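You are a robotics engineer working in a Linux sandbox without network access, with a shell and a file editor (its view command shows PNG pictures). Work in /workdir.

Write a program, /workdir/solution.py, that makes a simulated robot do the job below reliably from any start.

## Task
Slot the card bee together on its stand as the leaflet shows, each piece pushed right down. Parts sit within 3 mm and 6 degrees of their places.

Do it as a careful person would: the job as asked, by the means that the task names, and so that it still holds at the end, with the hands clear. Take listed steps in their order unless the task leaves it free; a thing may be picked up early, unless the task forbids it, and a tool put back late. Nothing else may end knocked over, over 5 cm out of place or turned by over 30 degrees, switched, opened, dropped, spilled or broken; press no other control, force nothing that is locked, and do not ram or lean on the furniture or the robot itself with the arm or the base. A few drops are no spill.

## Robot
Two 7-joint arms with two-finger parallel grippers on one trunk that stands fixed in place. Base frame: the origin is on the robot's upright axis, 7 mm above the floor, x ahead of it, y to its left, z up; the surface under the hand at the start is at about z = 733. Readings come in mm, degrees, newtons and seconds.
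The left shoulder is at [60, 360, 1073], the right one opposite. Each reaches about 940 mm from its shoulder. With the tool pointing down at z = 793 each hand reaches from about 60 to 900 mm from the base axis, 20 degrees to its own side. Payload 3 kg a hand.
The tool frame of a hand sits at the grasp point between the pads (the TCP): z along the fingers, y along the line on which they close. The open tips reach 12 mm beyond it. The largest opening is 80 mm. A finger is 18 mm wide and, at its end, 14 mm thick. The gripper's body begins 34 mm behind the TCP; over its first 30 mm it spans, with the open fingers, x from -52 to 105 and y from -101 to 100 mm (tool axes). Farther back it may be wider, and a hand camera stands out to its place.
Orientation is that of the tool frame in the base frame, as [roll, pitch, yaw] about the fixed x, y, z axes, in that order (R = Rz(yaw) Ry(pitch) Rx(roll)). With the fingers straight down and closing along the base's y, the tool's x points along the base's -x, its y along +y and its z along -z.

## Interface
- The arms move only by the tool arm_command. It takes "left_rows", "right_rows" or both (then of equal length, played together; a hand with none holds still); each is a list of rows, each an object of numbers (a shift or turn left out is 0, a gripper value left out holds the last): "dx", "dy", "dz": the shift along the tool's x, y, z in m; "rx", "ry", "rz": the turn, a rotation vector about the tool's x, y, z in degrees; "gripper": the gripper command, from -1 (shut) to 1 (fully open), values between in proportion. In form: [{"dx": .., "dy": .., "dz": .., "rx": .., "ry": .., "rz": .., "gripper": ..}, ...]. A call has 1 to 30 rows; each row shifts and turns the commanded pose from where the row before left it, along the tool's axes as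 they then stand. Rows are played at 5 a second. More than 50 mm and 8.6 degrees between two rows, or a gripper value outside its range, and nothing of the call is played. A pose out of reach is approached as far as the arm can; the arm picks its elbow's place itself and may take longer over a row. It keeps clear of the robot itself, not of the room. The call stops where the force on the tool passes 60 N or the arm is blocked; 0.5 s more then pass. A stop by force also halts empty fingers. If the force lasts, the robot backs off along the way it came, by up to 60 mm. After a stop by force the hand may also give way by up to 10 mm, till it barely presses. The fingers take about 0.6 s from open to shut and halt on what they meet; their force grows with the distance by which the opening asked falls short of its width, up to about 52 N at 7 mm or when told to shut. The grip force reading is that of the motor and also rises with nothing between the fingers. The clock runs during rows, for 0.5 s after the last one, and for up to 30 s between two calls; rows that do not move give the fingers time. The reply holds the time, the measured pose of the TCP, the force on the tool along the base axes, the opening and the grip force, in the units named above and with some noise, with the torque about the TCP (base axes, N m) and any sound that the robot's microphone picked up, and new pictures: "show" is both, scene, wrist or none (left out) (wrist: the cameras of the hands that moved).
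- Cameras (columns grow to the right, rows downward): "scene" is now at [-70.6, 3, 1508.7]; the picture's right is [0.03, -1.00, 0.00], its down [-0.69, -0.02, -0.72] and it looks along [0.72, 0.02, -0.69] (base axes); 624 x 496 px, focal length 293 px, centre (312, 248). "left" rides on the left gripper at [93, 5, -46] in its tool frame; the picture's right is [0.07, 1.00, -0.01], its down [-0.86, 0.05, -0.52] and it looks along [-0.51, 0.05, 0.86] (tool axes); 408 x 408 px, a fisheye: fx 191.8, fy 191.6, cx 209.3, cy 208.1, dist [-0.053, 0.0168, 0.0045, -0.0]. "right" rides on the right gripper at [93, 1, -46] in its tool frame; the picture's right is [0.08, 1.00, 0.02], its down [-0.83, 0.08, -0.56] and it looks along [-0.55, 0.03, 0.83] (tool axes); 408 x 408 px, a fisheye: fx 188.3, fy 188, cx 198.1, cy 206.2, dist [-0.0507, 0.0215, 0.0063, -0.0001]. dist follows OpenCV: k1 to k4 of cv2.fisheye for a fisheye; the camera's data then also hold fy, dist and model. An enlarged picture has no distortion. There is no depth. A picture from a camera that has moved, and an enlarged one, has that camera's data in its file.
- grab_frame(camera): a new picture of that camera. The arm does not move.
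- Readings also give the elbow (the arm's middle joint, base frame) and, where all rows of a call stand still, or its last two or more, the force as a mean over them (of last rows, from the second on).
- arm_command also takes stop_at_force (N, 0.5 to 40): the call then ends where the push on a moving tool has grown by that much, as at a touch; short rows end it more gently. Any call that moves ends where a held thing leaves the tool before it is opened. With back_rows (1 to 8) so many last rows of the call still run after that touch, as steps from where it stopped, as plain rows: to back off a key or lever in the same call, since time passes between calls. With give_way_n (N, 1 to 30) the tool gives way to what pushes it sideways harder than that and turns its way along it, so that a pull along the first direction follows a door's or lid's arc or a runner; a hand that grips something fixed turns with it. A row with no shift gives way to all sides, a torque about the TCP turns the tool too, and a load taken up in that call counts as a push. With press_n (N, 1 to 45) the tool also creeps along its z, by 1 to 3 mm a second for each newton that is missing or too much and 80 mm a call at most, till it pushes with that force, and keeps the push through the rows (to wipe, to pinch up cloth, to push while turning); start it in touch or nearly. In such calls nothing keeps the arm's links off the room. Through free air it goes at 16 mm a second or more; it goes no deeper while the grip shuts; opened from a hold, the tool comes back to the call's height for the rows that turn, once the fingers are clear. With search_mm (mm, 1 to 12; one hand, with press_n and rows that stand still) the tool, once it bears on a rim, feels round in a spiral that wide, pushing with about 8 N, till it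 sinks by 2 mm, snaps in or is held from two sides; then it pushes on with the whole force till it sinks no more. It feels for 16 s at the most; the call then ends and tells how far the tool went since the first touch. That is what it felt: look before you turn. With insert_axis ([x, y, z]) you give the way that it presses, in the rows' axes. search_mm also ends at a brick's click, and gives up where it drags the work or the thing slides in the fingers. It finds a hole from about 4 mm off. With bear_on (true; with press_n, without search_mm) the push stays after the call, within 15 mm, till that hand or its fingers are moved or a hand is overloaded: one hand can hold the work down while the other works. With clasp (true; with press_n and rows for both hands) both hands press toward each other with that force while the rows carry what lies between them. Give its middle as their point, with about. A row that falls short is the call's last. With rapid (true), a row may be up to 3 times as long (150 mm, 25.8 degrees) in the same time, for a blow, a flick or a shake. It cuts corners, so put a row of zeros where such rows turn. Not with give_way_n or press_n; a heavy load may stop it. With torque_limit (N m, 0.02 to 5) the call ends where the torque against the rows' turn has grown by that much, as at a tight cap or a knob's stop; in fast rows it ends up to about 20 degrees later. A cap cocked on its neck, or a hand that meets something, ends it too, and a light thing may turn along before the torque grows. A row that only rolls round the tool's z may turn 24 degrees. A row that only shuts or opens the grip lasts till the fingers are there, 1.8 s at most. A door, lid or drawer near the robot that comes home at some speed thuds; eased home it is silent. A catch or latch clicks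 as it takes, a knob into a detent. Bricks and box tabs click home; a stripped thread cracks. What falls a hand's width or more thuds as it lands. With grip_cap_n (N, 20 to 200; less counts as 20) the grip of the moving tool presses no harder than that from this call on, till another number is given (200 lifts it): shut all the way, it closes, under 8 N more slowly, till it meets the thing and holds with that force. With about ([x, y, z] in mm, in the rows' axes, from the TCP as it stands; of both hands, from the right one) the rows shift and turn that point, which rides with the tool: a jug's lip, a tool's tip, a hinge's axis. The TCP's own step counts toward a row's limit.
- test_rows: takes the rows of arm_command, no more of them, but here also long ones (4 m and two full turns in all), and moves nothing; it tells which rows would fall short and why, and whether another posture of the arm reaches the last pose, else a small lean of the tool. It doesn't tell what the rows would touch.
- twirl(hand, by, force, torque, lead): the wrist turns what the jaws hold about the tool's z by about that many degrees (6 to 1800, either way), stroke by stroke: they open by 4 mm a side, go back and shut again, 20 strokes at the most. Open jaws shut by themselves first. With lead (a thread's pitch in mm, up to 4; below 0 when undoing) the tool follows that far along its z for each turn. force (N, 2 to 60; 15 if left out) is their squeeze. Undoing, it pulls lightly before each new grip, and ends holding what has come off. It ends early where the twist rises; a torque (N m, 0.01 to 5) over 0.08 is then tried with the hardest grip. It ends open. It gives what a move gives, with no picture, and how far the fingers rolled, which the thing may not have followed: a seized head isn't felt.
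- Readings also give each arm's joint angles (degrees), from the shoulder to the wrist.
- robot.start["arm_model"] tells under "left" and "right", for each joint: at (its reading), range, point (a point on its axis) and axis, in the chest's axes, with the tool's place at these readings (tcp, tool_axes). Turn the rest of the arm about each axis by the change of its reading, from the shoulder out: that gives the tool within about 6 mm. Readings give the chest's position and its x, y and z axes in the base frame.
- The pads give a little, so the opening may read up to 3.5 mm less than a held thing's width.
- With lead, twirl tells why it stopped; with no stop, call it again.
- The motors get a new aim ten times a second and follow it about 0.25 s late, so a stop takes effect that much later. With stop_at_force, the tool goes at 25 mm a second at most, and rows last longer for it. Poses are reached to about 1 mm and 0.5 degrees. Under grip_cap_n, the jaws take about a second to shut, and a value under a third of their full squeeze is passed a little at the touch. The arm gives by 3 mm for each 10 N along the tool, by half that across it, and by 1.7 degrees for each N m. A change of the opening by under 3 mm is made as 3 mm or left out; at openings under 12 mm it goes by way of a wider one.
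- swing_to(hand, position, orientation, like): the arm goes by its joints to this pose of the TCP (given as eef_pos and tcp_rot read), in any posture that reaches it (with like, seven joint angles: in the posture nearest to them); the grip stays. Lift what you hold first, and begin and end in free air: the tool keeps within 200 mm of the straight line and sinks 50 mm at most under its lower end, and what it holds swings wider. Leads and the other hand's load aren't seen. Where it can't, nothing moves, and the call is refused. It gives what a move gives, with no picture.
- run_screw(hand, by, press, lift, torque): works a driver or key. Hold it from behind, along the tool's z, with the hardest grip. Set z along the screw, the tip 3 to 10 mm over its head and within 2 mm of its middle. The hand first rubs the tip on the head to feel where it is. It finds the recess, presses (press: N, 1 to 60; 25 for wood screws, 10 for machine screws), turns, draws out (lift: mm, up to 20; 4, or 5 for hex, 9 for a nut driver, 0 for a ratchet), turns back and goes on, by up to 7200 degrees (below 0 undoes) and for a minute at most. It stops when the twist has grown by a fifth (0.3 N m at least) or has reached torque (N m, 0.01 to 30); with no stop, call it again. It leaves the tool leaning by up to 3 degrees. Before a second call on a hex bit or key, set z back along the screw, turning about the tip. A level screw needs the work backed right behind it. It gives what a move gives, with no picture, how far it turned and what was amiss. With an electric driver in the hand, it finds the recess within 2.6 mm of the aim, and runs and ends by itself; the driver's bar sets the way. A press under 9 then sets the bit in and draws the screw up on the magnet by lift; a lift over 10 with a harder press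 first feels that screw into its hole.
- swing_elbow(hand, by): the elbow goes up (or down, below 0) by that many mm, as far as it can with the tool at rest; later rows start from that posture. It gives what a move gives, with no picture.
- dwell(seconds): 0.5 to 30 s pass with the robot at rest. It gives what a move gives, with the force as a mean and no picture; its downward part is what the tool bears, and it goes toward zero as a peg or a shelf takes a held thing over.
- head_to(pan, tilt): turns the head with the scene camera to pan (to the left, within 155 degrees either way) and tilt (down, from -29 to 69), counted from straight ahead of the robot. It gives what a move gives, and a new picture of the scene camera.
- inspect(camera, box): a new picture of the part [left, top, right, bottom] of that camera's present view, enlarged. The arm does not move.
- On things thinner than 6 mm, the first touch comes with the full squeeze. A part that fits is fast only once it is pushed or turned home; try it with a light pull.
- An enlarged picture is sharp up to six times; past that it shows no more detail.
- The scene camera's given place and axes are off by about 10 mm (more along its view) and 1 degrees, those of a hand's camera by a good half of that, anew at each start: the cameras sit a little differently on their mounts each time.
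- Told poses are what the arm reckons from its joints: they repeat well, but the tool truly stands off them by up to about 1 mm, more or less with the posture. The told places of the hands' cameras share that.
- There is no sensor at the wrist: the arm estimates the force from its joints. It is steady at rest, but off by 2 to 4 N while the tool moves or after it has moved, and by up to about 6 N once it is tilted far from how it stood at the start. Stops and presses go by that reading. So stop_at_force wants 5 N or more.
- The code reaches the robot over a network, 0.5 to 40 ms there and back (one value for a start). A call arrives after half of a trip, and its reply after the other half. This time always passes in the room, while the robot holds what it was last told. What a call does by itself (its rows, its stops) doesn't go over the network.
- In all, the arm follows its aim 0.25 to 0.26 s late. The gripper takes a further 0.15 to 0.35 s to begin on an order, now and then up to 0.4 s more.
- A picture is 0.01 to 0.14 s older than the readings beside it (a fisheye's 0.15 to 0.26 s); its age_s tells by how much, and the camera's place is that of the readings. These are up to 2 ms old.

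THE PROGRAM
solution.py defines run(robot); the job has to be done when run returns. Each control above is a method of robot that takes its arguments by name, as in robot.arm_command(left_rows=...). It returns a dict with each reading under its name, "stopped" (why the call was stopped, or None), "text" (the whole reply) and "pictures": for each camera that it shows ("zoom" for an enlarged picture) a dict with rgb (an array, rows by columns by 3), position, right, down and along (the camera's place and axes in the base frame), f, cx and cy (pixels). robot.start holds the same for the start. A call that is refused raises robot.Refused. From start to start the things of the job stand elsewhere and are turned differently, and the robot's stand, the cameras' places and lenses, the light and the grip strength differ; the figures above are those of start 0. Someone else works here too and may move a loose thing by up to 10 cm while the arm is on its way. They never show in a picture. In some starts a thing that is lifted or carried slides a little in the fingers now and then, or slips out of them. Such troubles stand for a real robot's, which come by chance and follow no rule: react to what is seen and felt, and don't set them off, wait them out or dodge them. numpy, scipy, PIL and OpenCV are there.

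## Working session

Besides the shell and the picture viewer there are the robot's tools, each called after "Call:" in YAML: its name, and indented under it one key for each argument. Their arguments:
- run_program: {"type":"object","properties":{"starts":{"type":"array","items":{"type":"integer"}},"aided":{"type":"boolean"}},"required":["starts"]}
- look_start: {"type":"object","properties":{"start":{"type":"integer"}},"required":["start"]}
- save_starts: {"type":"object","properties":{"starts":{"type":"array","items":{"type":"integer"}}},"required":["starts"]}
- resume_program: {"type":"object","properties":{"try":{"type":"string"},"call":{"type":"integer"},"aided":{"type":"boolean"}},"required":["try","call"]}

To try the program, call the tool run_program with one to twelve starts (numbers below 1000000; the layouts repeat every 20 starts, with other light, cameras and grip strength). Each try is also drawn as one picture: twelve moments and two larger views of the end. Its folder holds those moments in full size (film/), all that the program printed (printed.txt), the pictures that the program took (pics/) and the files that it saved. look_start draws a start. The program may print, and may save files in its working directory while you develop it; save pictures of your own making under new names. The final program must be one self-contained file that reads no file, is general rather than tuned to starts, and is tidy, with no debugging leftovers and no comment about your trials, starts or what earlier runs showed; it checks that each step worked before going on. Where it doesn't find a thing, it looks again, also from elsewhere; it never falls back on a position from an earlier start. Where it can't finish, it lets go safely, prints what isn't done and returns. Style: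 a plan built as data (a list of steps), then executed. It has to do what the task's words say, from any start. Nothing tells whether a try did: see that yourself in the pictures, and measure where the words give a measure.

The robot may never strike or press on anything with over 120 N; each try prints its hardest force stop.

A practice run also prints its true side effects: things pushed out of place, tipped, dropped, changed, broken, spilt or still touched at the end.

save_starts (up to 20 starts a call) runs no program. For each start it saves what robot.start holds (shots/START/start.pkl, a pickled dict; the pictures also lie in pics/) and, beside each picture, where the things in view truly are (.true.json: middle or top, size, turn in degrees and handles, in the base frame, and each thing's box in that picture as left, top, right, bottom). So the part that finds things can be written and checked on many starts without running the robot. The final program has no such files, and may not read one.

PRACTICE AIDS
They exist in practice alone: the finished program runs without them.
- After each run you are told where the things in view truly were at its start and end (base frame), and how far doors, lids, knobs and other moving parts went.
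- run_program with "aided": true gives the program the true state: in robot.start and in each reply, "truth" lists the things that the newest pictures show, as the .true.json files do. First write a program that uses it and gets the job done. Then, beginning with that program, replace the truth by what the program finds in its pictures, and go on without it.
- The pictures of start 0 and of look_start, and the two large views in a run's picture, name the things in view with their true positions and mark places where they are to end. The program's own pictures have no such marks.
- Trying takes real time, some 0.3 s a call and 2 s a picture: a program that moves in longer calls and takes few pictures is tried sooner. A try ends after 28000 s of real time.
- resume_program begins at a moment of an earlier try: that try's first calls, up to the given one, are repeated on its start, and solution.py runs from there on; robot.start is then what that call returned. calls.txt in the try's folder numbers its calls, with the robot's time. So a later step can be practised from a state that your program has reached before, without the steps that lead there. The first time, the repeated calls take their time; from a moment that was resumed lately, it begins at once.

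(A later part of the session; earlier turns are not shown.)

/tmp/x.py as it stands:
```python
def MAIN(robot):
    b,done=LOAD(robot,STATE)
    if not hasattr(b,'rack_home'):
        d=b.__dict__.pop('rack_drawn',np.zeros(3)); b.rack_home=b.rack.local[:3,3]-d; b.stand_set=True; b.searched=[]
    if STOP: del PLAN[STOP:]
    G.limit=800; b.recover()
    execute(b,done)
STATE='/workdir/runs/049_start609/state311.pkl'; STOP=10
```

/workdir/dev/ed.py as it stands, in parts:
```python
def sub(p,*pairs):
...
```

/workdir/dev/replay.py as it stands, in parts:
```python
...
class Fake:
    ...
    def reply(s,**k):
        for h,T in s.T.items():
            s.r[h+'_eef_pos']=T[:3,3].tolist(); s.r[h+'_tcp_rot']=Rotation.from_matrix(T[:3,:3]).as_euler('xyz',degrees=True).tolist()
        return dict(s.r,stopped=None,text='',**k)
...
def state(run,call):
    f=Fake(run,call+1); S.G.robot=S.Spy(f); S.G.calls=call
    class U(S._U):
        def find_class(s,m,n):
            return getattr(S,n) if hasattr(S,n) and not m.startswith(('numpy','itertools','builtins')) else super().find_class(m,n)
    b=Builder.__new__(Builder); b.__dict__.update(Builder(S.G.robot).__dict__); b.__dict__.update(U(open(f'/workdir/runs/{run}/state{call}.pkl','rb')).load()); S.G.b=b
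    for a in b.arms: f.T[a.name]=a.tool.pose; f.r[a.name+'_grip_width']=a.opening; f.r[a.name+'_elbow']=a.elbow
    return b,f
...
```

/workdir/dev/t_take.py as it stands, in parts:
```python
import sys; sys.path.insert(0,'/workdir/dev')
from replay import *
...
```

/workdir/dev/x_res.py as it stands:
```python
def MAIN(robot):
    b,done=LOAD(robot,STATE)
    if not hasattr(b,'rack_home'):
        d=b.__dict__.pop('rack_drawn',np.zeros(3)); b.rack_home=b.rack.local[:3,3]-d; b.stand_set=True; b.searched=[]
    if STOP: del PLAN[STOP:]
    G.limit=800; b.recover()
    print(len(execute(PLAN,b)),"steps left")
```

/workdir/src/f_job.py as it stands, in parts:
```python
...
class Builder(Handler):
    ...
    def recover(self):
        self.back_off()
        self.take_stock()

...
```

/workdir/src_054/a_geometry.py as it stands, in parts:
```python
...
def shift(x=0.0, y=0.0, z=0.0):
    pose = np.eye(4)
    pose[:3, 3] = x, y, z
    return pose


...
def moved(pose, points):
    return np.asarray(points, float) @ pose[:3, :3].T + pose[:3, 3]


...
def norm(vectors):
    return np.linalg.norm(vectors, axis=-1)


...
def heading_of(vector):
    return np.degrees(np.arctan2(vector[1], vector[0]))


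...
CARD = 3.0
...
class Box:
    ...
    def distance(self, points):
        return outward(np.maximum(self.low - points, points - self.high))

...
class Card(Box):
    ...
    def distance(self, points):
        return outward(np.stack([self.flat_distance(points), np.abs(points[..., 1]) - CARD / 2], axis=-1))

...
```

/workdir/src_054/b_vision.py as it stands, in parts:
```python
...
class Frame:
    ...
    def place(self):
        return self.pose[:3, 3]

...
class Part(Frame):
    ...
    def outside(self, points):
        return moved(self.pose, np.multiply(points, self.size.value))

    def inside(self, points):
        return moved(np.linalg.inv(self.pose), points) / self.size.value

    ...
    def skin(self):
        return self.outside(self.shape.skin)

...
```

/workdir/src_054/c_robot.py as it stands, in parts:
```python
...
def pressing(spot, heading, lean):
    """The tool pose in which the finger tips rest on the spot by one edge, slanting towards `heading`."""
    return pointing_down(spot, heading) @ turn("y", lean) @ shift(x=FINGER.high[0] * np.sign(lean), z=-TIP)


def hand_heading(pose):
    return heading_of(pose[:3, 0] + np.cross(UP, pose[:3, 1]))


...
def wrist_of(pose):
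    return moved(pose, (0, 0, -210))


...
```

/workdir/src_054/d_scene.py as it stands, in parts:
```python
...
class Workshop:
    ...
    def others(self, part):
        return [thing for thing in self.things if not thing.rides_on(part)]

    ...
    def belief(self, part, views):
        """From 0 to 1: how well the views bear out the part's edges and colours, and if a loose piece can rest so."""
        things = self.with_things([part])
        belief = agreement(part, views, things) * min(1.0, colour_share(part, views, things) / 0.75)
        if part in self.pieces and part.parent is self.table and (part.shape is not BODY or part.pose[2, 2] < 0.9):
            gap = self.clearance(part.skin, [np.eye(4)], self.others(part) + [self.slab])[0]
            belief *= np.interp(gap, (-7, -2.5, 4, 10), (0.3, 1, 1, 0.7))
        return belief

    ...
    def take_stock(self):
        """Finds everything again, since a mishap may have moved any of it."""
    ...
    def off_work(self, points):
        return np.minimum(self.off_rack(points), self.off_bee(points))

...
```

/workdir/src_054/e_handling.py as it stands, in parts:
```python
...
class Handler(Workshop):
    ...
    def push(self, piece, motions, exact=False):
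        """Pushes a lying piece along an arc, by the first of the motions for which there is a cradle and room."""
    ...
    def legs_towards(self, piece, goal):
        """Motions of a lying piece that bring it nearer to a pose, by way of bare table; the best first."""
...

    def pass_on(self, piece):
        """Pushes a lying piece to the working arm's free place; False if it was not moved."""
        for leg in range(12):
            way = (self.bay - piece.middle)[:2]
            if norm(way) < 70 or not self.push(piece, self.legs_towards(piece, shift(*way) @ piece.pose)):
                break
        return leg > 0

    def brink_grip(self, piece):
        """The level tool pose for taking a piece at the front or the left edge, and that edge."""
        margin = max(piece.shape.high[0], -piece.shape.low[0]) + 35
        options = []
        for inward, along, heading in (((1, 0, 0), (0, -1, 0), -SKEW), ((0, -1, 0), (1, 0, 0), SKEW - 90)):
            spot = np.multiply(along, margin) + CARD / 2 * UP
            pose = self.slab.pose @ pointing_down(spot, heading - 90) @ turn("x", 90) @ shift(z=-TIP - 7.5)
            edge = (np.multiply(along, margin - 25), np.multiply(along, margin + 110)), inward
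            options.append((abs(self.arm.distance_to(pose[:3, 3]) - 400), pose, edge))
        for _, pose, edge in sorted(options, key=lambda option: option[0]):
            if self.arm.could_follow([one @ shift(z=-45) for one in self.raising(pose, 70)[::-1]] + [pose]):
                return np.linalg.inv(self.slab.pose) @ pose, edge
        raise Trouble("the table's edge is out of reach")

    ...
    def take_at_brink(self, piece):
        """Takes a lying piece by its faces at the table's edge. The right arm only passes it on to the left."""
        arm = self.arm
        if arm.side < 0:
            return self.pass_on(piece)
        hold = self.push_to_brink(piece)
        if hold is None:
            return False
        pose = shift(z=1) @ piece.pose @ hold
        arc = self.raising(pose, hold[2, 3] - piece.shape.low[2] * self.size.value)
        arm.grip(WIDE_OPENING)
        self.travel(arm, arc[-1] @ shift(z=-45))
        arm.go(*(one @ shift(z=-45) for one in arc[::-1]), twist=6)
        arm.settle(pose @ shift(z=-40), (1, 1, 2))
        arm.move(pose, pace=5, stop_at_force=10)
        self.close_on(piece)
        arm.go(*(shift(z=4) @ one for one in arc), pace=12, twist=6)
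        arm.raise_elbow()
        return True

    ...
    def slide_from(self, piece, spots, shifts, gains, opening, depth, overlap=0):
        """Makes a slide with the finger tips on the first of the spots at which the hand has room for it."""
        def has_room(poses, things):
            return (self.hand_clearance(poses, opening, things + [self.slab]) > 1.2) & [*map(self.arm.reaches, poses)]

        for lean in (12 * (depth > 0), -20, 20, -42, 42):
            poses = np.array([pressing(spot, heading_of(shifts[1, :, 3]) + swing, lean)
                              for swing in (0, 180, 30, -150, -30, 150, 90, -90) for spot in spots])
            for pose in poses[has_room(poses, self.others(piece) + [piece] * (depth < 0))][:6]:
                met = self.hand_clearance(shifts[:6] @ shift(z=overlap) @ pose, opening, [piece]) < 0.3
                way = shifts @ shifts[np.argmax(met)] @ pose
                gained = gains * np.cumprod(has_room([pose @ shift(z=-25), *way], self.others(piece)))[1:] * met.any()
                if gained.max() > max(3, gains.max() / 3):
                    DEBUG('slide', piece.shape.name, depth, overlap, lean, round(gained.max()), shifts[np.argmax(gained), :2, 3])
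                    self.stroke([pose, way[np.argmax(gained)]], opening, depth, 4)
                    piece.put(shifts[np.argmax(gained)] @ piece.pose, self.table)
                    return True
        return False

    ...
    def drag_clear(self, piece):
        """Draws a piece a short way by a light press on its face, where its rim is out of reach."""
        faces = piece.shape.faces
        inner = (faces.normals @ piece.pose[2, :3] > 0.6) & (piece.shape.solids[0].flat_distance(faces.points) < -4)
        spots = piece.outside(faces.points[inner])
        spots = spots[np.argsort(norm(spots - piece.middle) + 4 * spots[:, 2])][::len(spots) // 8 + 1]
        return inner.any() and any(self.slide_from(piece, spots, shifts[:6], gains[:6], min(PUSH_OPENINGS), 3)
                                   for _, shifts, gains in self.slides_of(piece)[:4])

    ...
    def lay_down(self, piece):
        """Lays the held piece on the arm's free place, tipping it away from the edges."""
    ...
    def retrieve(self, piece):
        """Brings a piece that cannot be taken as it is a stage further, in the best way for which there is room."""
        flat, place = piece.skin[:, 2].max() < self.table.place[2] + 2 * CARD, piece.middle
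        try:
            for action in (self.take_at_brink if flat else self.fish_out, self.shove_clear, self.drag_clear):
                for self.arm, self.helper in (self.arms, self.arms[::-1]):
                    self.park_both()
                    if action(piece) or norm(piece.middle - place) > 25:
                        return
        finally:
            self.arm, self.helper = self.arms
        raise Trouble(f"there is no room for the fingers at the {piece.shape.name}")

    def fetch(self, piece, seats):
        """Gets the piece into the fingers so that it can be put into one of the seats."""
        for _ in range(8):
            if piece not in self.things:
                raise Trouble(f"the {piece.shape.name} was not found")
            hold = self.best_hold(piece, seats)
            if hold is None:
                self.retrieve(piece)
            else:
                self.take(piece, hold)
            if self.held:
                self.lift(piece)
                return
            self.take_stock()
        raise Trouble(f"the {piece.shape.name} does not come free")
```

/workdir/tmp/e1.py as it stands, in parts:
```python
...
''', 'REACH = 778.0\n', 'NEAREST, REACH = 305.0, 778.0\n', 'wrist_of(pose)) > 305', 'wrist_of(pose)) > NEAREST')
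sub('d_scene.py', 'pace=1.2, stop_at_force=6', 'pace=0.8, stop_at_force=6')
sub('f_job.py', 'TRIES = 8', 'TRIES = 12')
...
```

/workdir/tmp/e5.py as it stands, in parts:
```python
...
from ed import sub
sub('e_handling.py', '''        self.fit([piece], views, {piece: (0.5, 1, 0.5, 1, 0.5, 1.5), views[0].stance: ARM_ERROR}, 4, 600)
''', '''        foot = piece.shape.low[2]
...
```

```bash
cd /workdir && export OMP_NUM_THREADS=1 && cat > tmp/e7.py <<'EOF'
import sys; sys.path.insert(0,'dev')
from ed import sub
sub('d_scene.py', '''            belief *= np.interp(gap, (-7, -2.5, 4, 10), (0.3, 1, 1, 0.7))
''', '''            shared = sum((thing.distance(part.skin) < 1).mean() for thing in self.others(part) if thing in self.pieces)
            belief *= np.interp(gap, (-7, -2.5, 4, 10), (0.3, 1, 1, 0.7)) * np.interp(shared, (0.5, 0.6), (1, 0.4))
''', '''        """From 0 to 1: how well the views bear out the part's edges and colours, and if a loose piece can rest so."""''',
'''        """From 0 to 1: how well the views bear out the part's edges and colours, and if it can rest so."""''')
sub('d_scene.py', "(thing.distance(part.skin) < 1).mean() for thing in self.others(part) if thing in self.pieces)",
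 "(thing.distance(middle_plane) < 0).mean() for thing in self.others(part))",
 "            shared = sum(", "            middle_plane = part.outside(part.shape.skin * (1, 0, 1))\n            shared = sum(",
 "np.interp(shared, (0.5, 0.6), (1, 0.4))", "np.interp(shared, (0.3, 0.6), (1, 0.4))")
sub('e_handling.py', ('    def pass_on(self, piece):', '    def brink_grip('), '''    def is_flat(self, piece):
        return piece.skin[:, 2].max() < self.table.place[2] + 2 * CARD

    def push_to(self, piece, place):
        """Pushes a lying piece to about a place; False if it was not moved."""
        for leg in range(12):
            way = (place - piece.middle)[:2]
            if norm(way) < 70 or not self.push(piece, self.legs_towards(piece, shift(*way) @ piece.pose)):
                break
        return leg > 0

    def clear_way_for(self, piece):
        """Pushes aside the other fallen pieces that lie between this one and the left corner."""
        def remoteness(piece):
            return norm(piece.middle - self.bay)

        siding = self.slab.outside((320, -120, 0))
        for other in sorted(filter(self.is_flat, self.others(piece)), key=remoteness):
            if remoteness(other) < remoteness(piece) + 50 and norm(other.middle - siding) > 120:
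                self.push_to(other, siding)

''', '''            return self.pass_on(piece)
''', '''            return self.push_to(piece, self.bay)
        self.clear_way_for(piece)
''', '''        flat, place = piece.skin[:, 2].max() < self.table.place[2] + 2 * CARD, piece.middle''', '''        flat, place = self.is_flat(piece), piece.middle''',
'''        spots = spots[np.argsort(norm(spots - piece.middle) + 4 * spots[:, 2])][::len(spots) // 8 + 1]
''', '''        spread = spots[np.argsort(norm(spots - piece.middle) + 4 * spots[:, 2])][::len(spots) // 8 + 1]
        freest = spots[np.argsort(-self.off_work(spots))][:len(spots) // 5 + 1]
        spots = np.vstack([spread, self.variety.permutation(freest)[:6]])
''', '''            poses = np.array([pressing(spot, heading_of(shifts[1, :, 3]) + swing, lean)
''', '''            poses = np.array([pressing(spot, heading_of(shifts[1, :, 3]) + swing, lean)
''', '''        """Gets the piece into the fingers so that it can be put into one of the seats."""
''', '''        """Gets the piece into the fingers so that it can be put into one of the seats."""
        if self.held:
            self.lay_down(self.held)
            self.take_stock()
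''')
EOF
python tmp/e7.py && sh dev/mk.sh && cat > dev/t_809.py <<'EOF'
import sys; sys.path.insert(0,'/workdir/dev')
from replay import *
for t in range(3):
    b,f=state('054_start809',306); b.variety=np.random.default_rng(t)
    p=[p for p in b.pieces if p.parent is b.table][0]
    b.stroke=lambda way,*a:print(b.stand.inside(way[0][:3,3]),b.stand.inside(wrist_of(way[0])),hand_heading(way[0]))
    t0=time.time(); print(b.drag_clear(p),time.time()-t0)
b,f=state('054_start806',624); f.swing_to=lambda **k:f.reply()
try: b.recover()
except Exception as e: print(e)
EOF
python dev/t_809.py | cut -c1-150 | head -20
```

```text
306|2s slide yellow disc 3 0 12 27 [-24.5  17.3]
[-138.2  -13.1   18.2] [-160.7  -52.1  230.1] -5.2225981196884845
True 1.59930419921875
306|3s slide yellow disc 3 0 12 27 [-24.5  17.3]
[-131.9  -17.8   18.2] [-154.4  -56.8  230.1] -5.2225981196884845
True 1.5743238925933838
306|3s slide yellow disc 3 0 12 30 [-19.2  23.1]
[-136.6   -6.5   18.2] [-168.4  -38.3  230.1] -20.22259811968848
True 0.19923758506774902
643|6s refind stand [591.1 -71.7 738. ] [0.91, 0.92, 0.92, 0.94, 0.9] [d001]
653|8s refind rack [709.  335.2 737.4] [0.86, 0.87, 0.87, 0.81, 0.89] [d002]
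656|12s odds [384.  480.  813.1] 0.002
656|12s odds [600.  -72.  853.1] 0.001
656|12s odds [784.  328.  757.1] 0.0
665|22s seek small black disc [384.  480.  813.1] [570.1 -39.9 897. ] [0.53, -0.85, 0.01] 0.2821324612989753 [d003]
674|32s seek small black disc [573.9 -41.1 758.1] [553.  -57.5 777.5] [-0.91, 0.13, 0.39] 0.49060603976249695 [d004]
683|43s seek small black disc [600.  -72.  853.1] [605.5 -91.5 815.9] [0.64, 0.75, 0.16] 0.480280124143961 [d005]
692|55s seek small black disc [784.  328.  757.1] [573.4 -38.7 900.5] [-0.77, 0.64, 0.03] 0.010048369124218635 [d006]
```

```bash
cd /workdir; ls; wc -l src/*.py; cat dev/res.sh; cat dev/mk.sh; cat dev/final.py
```

```text
dev
pics
runs
shots
solution.py
src
src_032
src_033
src_047
src_049
src_054
start0
tmp
   338 src/a_geometry.py
   387 src/b_vision.py
   162 src/c_robot.py
   508 src/d_scene.py
   594 src/e_handling.py
   437 src/f_job.py
  2426 total
#!/bin/sh
# res.sh RUN CALL [STOP]
cd /workdir; (cat dev/x_res.py; echo "STATE='/workdir/runs/$1/state$2.pkl'; STOP=${3:-0}") > /tmp/x.py; sh dev/mk.sh /tmp/x.py
#!/bin/sh
# dev build: sources + harness + optional test main
cd /workdir && cat src/?_*.py dev/harness.py $@ > solution.py && python -c "import solution"
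"""clean build"""
import glob, re, sys
text=''.join(open(f).read() for f in sorted(glob.glob('/workdir/src/?_*.py')))
lines=[l for l in text.split('\n') if not re.match(r'\s*(DEBUG|STEP)\(',l) and not l.endswith('# DEBUG')]
out='\n'.join(lines); assert 'DEBUG' not in out
compile(out,'solution.py','exec')
open(sys.argv[1],'w').write(out)
print(len(lines),'lines;',sum(len(l)>120 for l in lines),'over 120')
```

```bash
cd /workdir; cat src/a_geometry.py src/c_robot.py
```

```text
"""Slots the card bee together on its stand, in the order of the leaflet.

The left arm builds. The right one sets out the stand, lends its camera as a second eye, and holds
the rack down where a piece is wedged on it. If the rack is slid to make room, it is slid back.
Every thing is found by fitting a model of its outline to the pictures. Cards are only ever held
by their faces: one that has fallen flat is slid over the table's edge and taken from there.

Lengths are in mm and angles in degrees; a pose is a 4 x 4 matrix. The job is the list PLAN at
the end of this file.
"""
import contextlib
import itertools
from collections import Counter, namedtuple

import cv2
import numpy as np
from scipy.linalg import expm, logm
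from scipy.ndimage import gaussian_filter
from scipy.sparse.csgraph import dijkstra
from scipy.spatial.transform import Rotation


class Trouble(Exception):
    """A step did not work out."""


# ---------------------------------------------------------------------------- poses

UP = np.array([0.0, 0.0, 1.0])


def shift(x=0.0, y=0.0, z=0.0):
    pose = np.eye(4)
    pose[:3, 3] = x, y, z
    return pose


def turn(axis, degrees):
    pose = np.eye(4)
    pose[:3, :3] = Rotation.from_euler(axis, degrees, degrees=True).as_matrix()
    return pose


def turn_onto(start, end):
    """The least turn that takes one direction to another."""
    pose = np.eye(4)
    pose[:3, :3] = Rotation.align_vectors([end], [start])[0].as_matrix()
    return pose


def about(point, rotation):
    return shift(*point) @ rotation @ shift(*-point)


def poses_from(steps):
    """The pose for each row of three shifts and a rotation vector."""
    steps = np.asarray(steps, float)
    poses = np.zeros(steps.shape[:-1] + (4, 4))
    poses[..., :3, :3] = Rotation.from_rotvec(steps[..., 3:], degrees=True).as_matrix()
    poses[..., :3, 3] = steps[..., :3]
    poses[..., 3, 3] = 1
    return poses


def step_between(start, end):
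    """Shifts and rotation vector that lead from one pose to another, in the axes of the first."""
    step = np.linalg.inv(start) @ end
    return np.r_[step[:3, 3], Rotation.from_matrix(step[:3, :3]).as_rotvec(degrees=True)]


def poses_along(start, end, length, angle):
    """Poses on the straight way to `end`, no more than `length` and `angle` apart."""
    step = step_between(start, end)
    count = int(np.ceil(max(norm(step[:3]) / length, norm(step[3:]) / angle, 1)))
    return list(start @ poses_from(np.outer(np.arange(1, count + 1) / count, step)))


def moved(pose, points):
    return np.asarray(points, float) @ pose[:3, :3].T + pose[:3, 3]


def swept(poses, points):
    """The points as moved by each of the poses."""
    poses = np.asarray(poses)
    return points @ poses[:, :3, :3].transpose(0, 2, 1) + poses[:, None, :3, 3]


def norm(vectors):
    return np.linalg.norm(vectors, axis=-1)


def unit(vectors):
    return vectors / np.maximum(norm(vectors), 1e-9)[..., None]


def heading_of(vector):
    return np.degrees(np.arctan2(vector[1], vector[0]))


def angle_between(first, second):
    return np.degrees(np.arccos(np.clip(first @ second, -1, 1)))


def towards(heading):
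    return turn("z", heading)[:3, 0]


def wrapped(degrees):
    return (degrees + 180) % 360 - 180


def batchwise(function, rows, size):
    """The function's results for all rows, worked out some at a time to save memory."""
    return np.concatenate([function(some) for some in np.array_split(rows, len(rows) // size + 1)])


# ---------------------------------------------------------------------------- shapes

TABLE, WOOD, GREEN, YELLOW, BLACK, RED, WHITE, RIM, OWN, FOREIGN = range(10)
CUT = 255
CARD = 3.0

# Points on a shape's surface: the normal of their face, the way into that face, and its colour.
Marks = namedtuple("Marks", "points normals inward colours")


def marks(points, normal, inward, colour):
    return Marks(points, np.broadcast_to(normal, points.shape), np.broadcast_to(inward, points.shape),
                 np.broadcast_to(colour, len(points)))


def joined(several):
    return Marks(*(np.concatenate(column) for column in zip(*several)))


def chosen(some, which):
    return Marks(*(column[which] for column in some))


def outward(beyond):
    """The distance from a box, negative inside it, of points that lie so far beyond its sides."""
    return norm(np.maximum(beyond, 0)) + np.minimum(beyond.max(axis=-1), 0)


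class Box:
    """A block between bounds in x, y and z."""

    def __init__(self, x, y, z, colour=WHITE, spacing=4.0):
        self.low, self.high = np.sort([x, y, z], axis=1).T.astype(float)
        edges, faces, axes = [], [], np.eye(3)
        middle, half = (self.low + self.high) / 2, (self.high - self.low) / 2

        def ticks(axis, step):
            count = max(2, round(2 * half[axis] / step))
            return np.outer((np.arange(count) + 0.5) / count * 2 - 1, half * axes[axis])

        for (a, b, c), sign in itertools.product(itertools.permutations(range(3)), (-1, 1)):
            normal = sign * axes[a]
            centre = middle + half * normal
            for inward in (axes[b], -axes[b]):
                edges.append(marks(centre - half * inward + ticks(c, spacing), normal, inward, colour))
            if b < c:
                grid = ticks(b, 2 * spacing)[:, None] + ticks(c, 2 * spacing)
                faces.append(marks(centre + grid.reshape(-1, 3), normal, 0.0, colour))
        self.edges, self.faces = joined(edges), joined(faces)

    def distance(self, points):
        return outward(np.maximum(self.low - points, points - self.high))

    def crossing(self, eye, points):
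        """The shares of the way at which the lines from `eye` to the points enter and leave the bounds."""
        rays = points - eye + 1e-9
        first, second = (self.low + 0.2 - eye) / rays, (self.high - 0.2 - eye) / rays
        return (np.maximum(np.minimum(first, second).max(axis=1), 0),
                np.minimum(np.maximum(first, second).min(axis=1), 1))

    def hit(self, eye, points):
        """The share of the way at which each line of sight is blocked; 1 where it is free."""
        enter, leave = self.crossing(eye, points)
        return np.where(enter < leave, enter, 1.0)


class Card(Box):
    """A flat piece in the x-z plane, made by painting and cutting polygons in turn."""

    GRAIN = 0.125

    def __init__(self, layers):
        corners = np.vstack([polygon for _, polygon in layers])
        self.origin = corners.min(axis=0) - 4
        paint = np.full((np.ptp(corners, axis=0)[::-1] / self.GRAIN + 64).astype(int), CUT, np.uint8)
        for colour, polygon in layers:
            cv2.fillPoly(paint, [np.rint((polygon - self.origin) / self.GRAIN).astype(np.int32)], colour)
        solid = np.uint8(paint != CUT)
        self.field = self.GRAIN * (cv2.distanceTransform(1 - solid, cv2.DIST_L2, 5)
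                                   - cv2.distanceTransform(solid, cv2.DIST_L2, 5))
        rows, columns = np.nonzero(self.field[::28, ::28] < -0.7)
        inner, inner_colours = self.lifted(np.c_[columns, rows] * 28), paint[rows * 28, columns * 28]
        rim, rim_inward = self.outline(solid)
        patches = [(colour, *self.outline(np.uint8(paint == colour))) for colour in np.unique(paint)[:-1]]
        edges, faces = [], []
        for normal in np.array([[0.0, 1, 0], [0.0, -1, 0]]):
            offset = normal * CARD / 2
            edges.append(marks(rim + offset, -rim_inward, -normal, RIM))
            edges += [marks(points + offset, normal, inward, colour) for colour, points, inward in patches]
            faces.append(marks(inner + offset, normal, 0.0, inner_colours))
        self.edges, self.faces = joined(edges), joined(faces)
        self.low, self.high = self.edges.points.min(axis=0), self.edges.points.max(axis=0)

    def lifted(self, cells):
        return np.insert(cells * self.GRAIN + self.origin, 1, 0.0, axis=1)

    def outline(self, mask):
        """Points along the border of a mask, and the way into the mask at each."""
        points, along = [], []
        for contour in cv2.findContours(mask, cv2.RETR_LIST, cv2.CHAIN_APPROX_NONE)[0]:
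            line = self.lifted(contour[:, 0])
            points.append(line[6::14])
            along.append((np.roll(line, -6, axis=0) - np.roll(line, 6, axis=0))[6::14])
        return np.vstack(points), unit(np.cross([0, 1, 0], np.vstack(along)))

    def flat_distance(self, points):
        cells = np.rint((points[..., ::2] - self.origin) / self.GRAIN).astype(int)
        inside = np.clip(cells, 0, np.array(self.field.shape[::-1]) - 1)
        return self.field[inside[..., 1], inside[..., 0]] + norm(cells - inside) * self.GRAIN

    def distance(self, points):
        return outward(np.stack([self.flat_distance(points), np.abs(points[..., 1]) - CARD / 2], axis=-1))

    def hit(self, eye, points):
        enter, leave = self.crossing(eye, points)
        near = np.flatnonzero(enter < leave)
        shares = np.linspace(enter[near], leave[near], 12)[..., None]
        near = near[(self.flat_distance(eye + shares * (points[near] - eye)) < -0.3).any(axis=0)]
        result = np.ones(len(points))
        result[near] = enter[near]
        return result


class Shape:
    """Solids that are fast to each other."""

    def __init__(self, name, *solids):
        self.name, self.solids = name, solids
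        self.edges = joined([solid.edges for solid in solids])
        self.faces = joined([solid.faces for solid in solids])
        points = np.vstack([self.edges.points, self.faces.points])
        self.skin = points[np.unique(np.rint(points / 2), axis=0, return_index=True)[1]]
        self.middle = self.faces.points.mean(axis=0)
        self.low, self.high = points.min(axis=0), points.max(axis=0)
        self.radius = norm(self.high - self.low) / 2

    def probes(self):
        """Marks all over one side of the shape, and just outside its first solid, where its colours should end."""
        plate = self.solids[0]
        broad = np.argmin(plate.high - plate.low)
        halo = marks(plate.edges.points - 7 * plate.edges.inward, plate.edges.normals, 0.0, FOREIGN)
        halo = chosen(halo, (plate.distance(halo.points) > 6) & (halo.normals[:, broad] > 0))
        return joined([chosen(self.faces, self.faces.normals[:, broad] >= 0), halo])

    def distance(self, points):
        return np.min([solid.distance(points) for solid in self.solids], axis=0)

    def hit(self, eye, points):
        return np.min([solid.hit(eye, points) for solid in self.solids], axis=0)


def oval(x, z, half_width, half_height):
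    angles = np.radians(np.arange(0, 360, 3))
    return np.c_[x + half_width * np.cos(angles), z + half_height * np.sin(angles)]


def oblong(x0, x1, z0, z1):
    return np.array([(x0, z0), (x1, z0), (x1, z1), (x0, z1)], float)


def mirrored(half):
    return np.array(half + [(-x, z) for x, z in reversed(half)], float)


def slot(x, end, mouth):
    """The cut for an upright slot with a chamfered mouth."""
    out = np.sign(mouth - end)
    return CUT, mirrored([(1.8, end), (1.8, mouth - 4 * out), (5.8, mouth + 4 * out)]) + (x, 0)


def disc(name, colour, radius, *more):
    flat = -0.86 * radius
    return Shape(name, Card([(colour, np.maximum(oval(0, 0, radius, radius), (-radius, flat))),
                             slot(0, 0, flat), *more]))


def holder(x, y, length, across):
    """The rails and end blocks that hold one piece upright on the rack."""
    half = length / 2
    spans = [((-half, half), (side * 2.3, side * 6.1)) for side in (-1, 1)]
    spans += [((side * half, side * (half + 3.5)), (-6.1, 6.1)) for side in (-1, 1)]
    return [Box(np.add(x, span[across]), np.add(y, span[1 - across]), (8, 20), WOOD, 5) for span in spans]


ABDOMEN, HEAD = oval(0, 0, 70, 27), oval(-89, 0, 26, 25)
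TAB = np.array([(-32, 0), (-32, -59), (-30, -61), (6, -61), (8, -59), (8, 0)])
BODY = Shape("body", Card([
    (BLACK, ABDOMEN), (BLACK, HEAD), (BLACK, TAB), (BLACK, np.array([(66, -7), (87, 0), (66, 7)])),
    (GREEN, np.minimum(TAB, (8, -27))), (YELLOW, np.minimum(HEAD, (-67.5, 25))),
    *((YELLOW, np.clip(ABDOMEN, (x - 12, -25), (x + 12, 27))[np.abs(ABDOMEN[:, 0] - x) < 15]) for x in (-24, 24)),
    *(slot(x, 0, 27 * np.sqrt(1 - (x / 70) ** 2)) for x in (-48, -24, 0, 24, 48)), slot(-88, 12, 25)]))
LARGE_DISC = disc("large black disc", BLACK, 38, slot(-17, 22, 35), slot(17, 22, 35))
YELLOW_DISC = disc("yellow disc", YELLOW, 34)
SMALL_DISC = disc("small black disc", BLACK, 27)
FEELERS = Shape("feeler piece", Card([
    (RED, mirrored([(11, -12), (11, 18), (21.7, 42), (16.5, 43), (5.2, 18)])),
    (RED, oval(-19, 43, 7, 7)), (RED, oval(19, 43, 7, 7)), slot(0, 0, -12)]))
WING = Shape("wing", Card([
    (WHITE, mirrored([(13.5, -12), (13.5, 3.5), (25.5, 25.3)])), (WHITE, oval(0, 39, 29, 29)), slot(0, 0, -12)]))

# What stands on the rack: the piece, where its holder is, the holder's length, and whether it runs along y.
STOCK = [(WING, -85, 35, 30, 0), (WING, 0, 35, 30, 0), (BODY, -10, 96, 42, 0), (FEELERS, 118, 10, 25, 1),
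         (YELLOW_DISC, -15, -62, 62, 1), (YELLOW_DISC, 75, -62, 62, 1), (LARGE_DISC, -60, -62, 68, 1),
         (SMALL_DISC, -105, -62, 51, 1), (SMALL_DISC, 30, -62, 51, 1)]
BOARD = Box((-140, 140), (-117.5, 117.5), (1, 8), WOOD, 3)
RACK = Shape("rack", BOARD, *(box for _, *place in STOCK for box in holder(*place)))
STAND = Shape("stand", Box((-70, 70), (-45, 45), (1.5, 12.7), WOOD, 4),
              Box((-32.2, 32.2), (-13.8, 13.8), (14.5, 32), GREEN, 2))

# The table, reckoned from its front left corner; only the two edges that meet there are looked for.
SLAB = Shape("table", Box((0, 1000), (-2000, 0), (-400, 0), TABLE, 100))
SLAB.edges = joined([marks(np.linspace((0, 0, 0), (0, -1200, 0), 400), UP, (1.0, 0, 0), TABLE),
                     marks(np.linspace((0, 0, 0), (450, 0, 0), 150), UP, (0, -1.0, 0), TABLE)])

PAD = Shape("pad", Box((-8.8, 8.8), (0, 9.4), (-6.6, 8.7), BLACK, 0.7))
FINGER = Shape("finger", Box((-9, 9), (0, 14.5), (-7, 12), BLACK, 2), Box((-10, 10), (8, 18), (-9, -5), spacing=2),
               Box((-10, 10), (10, 22), (-15, -9), spacing=2), Box((-10, 10), (12, 26), (-34, -15), spacing=2))
PALM = Shape("palm", Box((-23, 23), (-102, 102), (-60, -34), spacing=5),
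             Box((-54, 34), (-102, 102), (-110, -56), spacing=8), Box((-55, 55), (-55, 55), (-260, -100), spacing=15),
             Box((72, 116), (-22, 26), (-85, -34), BLACK, 5), Box((30, 100), (-8, 12), (-125, -70), BLACK, 15))
LINK = Shape("arm", Box((-75, 75), (-75, 75), (-70, 200), WHITE, 100), Box((-75, 75), (-75, 75), (200, 470), BLACK, 100))
TIP = 12.0


# ---------------------------------------------------------------------------- the arms

NEAREST, REACH = 305.0, 778.0
FULL_STRETCH = 716.0


def pointing_down(place, heading):
    """The tool pose with the fingers straight down and the hand's camera towards `heading`."""
    return shift(*place) @ turn("z", heading) @ turn("x", 180)


def pressing(spot, heading, lean):
    """The tool pose in which the finger tips rest on the spot by one edge, slanting towards `heading`."""
    return pointing_down(spot, heading) @ turn("y", lean) @ shift(x=FINGER.high[0] * np.sign(lean), z=-TIP)


def hand_heading(pose):
    return heading_of(pose[:3, 0] + np.cross(UP, pose[:3, 1]))


def hand_tilt(pose):
    return angle_between(pose[:3, 2], -UP)


def wrist_of(pose):
    return moved(pose, (0, 0, -210))


def hand_parts(pose, opening):
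    fingers = [Part(FINGER, local=pose @ turn("z", side) @ shift(y=opening / 2)) for side in (0, 180)]
    return fingers + [Part(PALM, local=pose)]


class Arm:
    """One arm. Every move starts from the measured pose, so errors do not add up."""

    def __init__(self, robot, name):
        self.robot, self.name = robot, name
        self.side = 1 if name == "left" else -1
        self.shoulder = np.array([60.0, 360.0 * self.side, 1073.0])
        self.tool, self.swaying = Frame(), False
        self.read(robot.start)
        self.lens = robot.start["pictures"][name]
        self.camera_in_tool = np.linalg.inv(self.tool.pose) @ camera_pose(self.lens)

    def read(self, reply):
        self.tool.local = shift(*reply[self.name + "_eef_pos"]) @ turn("xyz", reply[self.name + "_tcp_rot"])
        self.opening = reply[self.name + "_grip_width"]
        self.force = np.array(reply[self.name + "_ft_force"])
        self.elbow = np.array(reply[self.name + "_elbow"])
        self.joints = reply[self.name + "_joint angles"]

    @property
    def parts(self):
        """The two fingers, the palm and the links, as they stand now."""
        ends = self.shoulder, wrist_of(self.tool.pose)
        return hand_parts(self.tool.pose, self.opening) + [
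            Part(LINK, local=shift(*self.elbow) @ turn_onto(UP, end - self.elbow)) for end in ends]

    def play(self, rows, **options):
        """Plays the rows; False if they were stopped."""
        for first in range(0, len(rows), 30):
            reply = self.robot.arm_command(**{self.name + "_rows": rows[first:first + 30]}, **options)
            self.read(reply)
            self.swaying = any(abs(rows[-1].get(axis, 0)) > 0.002 for axis in ("dx", "dy", "dz"))
            if reply["stopped"]:
                return False
        return True

    def poses_between(self, start, end, pace, twist):
        """Poses on the way to `end`: straight, but round the shoulder, and turning as the wrist allows."""
        swing = self.wrist_turn(end) - self.wrist_turn(start) + self.bearing(end) - self.bearing(start)
        halfway = shift(*(end - start)[:3, 3] / 2) @ about(start[:3, 3], turn("z", swing / 2)) @ start
        legs = itertools.pairwise([start, end] if abs(swing) < 120 else [start, halfway, end])
        least = min(NEAREST, self.distance_to(start[:3, 3]), self.distance_to(end[:3, 3]))
        return [self.outwards(pose, max(0, least - self.distance_to(pose[:3, 3])))
                for leg in legs for pose in poses_along(*leg, pace, twist)]

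    def poses_through(self, waypoints, pace, twist):
        poses = [self.tool.pose]
        for waypoint in waypoints:
            poses += self.poses_between(poses[-1], waypoint, pace, twist)
        return poses[1:]

    def rows_through(self, waypoints, pace, twist):
        poses = [self.tool.pose, *self.poses_through(waypoints, pace, twist)]
        steps = [step_between(*pair) / (1000, 1000, 1000, 1, 1, 1) for pair in itertools.pairwise(poses)]
        return [dict(zip(("dx", "dy", "dz", "rx", "ry", "rz"), step.tolist())) for step in steps]

    def move(self, *waypoints, pace=40.0, twist=8.0, **options):
        """Moves through the poses by `pace` mm and `twist` degrees a row; False if it was stopped."""
        way = map(self.within_reach, self.poses_through(waypoints, pace, twist))
        return self.play(self.rows_through(way, 1.2 * pace, 1.05 * twist), **options)

    def go(self, *waypoints, **options):
        """Moves where nothing should stop the arm."""
        if not self.move(*waypoints, **options):
            raise Trouble(f"the {self.name} arm was stopped on its way")
        if norm(self.tool.place - waypoints[-1][:3, 3]) > 12:
            raise Trouble(f"the {self.name} arm fell short of its aim")

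    def rise(self, height, pace):
        self.go(shift(z=height) @ self.tool.pose, pace=pace)

    def settle(self, pose, within=(0.35, 0.35, 0.8)):
        """Corrects what is left of a move."""
        for _ in range(4):
            miss = np.abs(step_between(self.tool.pose, pose))
            if (miss[:3] < within).all() and miss[3:].max() < 0.6:
                return
            self.go(pose, pace=5)

    def grip(self, opening, **options):
        if not opening or abs(opening - self.opening) > 1:
            self.play([{"gripper": opening / 40 - 1}], **options)

    def straighten(self, pose):
        """Swings the arm back to its plain posture, with the elbow on top, if the upper arm has twisted."""
        if abs(self.joints[2]) > 45:
            before = self.joints  # DEBUG
            plain = [-self.side * self.bearing(pose), 0, 0, 135, 0, 50, self.side * self.wrist_turn(pose) - 45]
            with contextlib.suppress(self.robot.Refused):
                self.read(self.robot.swing_to(
                    hand=self.name, position=pose[:3, 3].tolist(), like=np.array(plain).tolist(),
                    orientation=Rotation.from_matrix(pose[:3, :3]).as_euler("xyz", degrees=True).tolist()))
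            DEBUG('straighten', self.name, before, self.joints)

    def raise_elbow(self):
        with contextlib.suppress(self.robot.Refused):
            self.read(self.robot.swing_elbow(hand=self.name, by=200))

    def bearing(self, pose):
        return heading_of(pose[:3, 3] - self.shoulder)

    def wrist_turn(self, pose):
        """How far the wrist is turned from the middle of its range with the tool at this pose."""
        return wrapped(hand_heading(pose) - self.bearing(pose) - (180 - 45 * self.side))

    def distance_to(self, place):
        return norm((place - self.shoulder)[..., :2])

    def stretch(self, pose):
        """How far the wrist joint is from the shoulder with the tool at this pose."""
        way = (wrist_of(pose) - self.shoulder) @ pose[:3, :3]
        return np.hypot(norm(way[:2]) - 88, way[2])

    def outwards(self, pose, distance):
        return shift(*distance * towards(self.bearing(pose))) @ pose

    def within_reach(self, pose):
        """The pose, drawn towards the shoulder if the arm is too short for it."""
        return self.outwards(pose, min(0, FULL_STRETCH - self.stretch(pose)))

    def reaches(self, pose):
        return (self.stretch(pose) < FULL_STRETCH - 6 and self.distance_to(wrist_of(pose)) > NEAREST
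                and abs(self.wrist_turn(pose)) < 150)

    def could_follow(self, waypoints):
        rows = self.rows_through(waypoints, 2000, 90)
        return "short" not in self.robot.test_rows(**{self.name + "_rows": rows})["text"]
```

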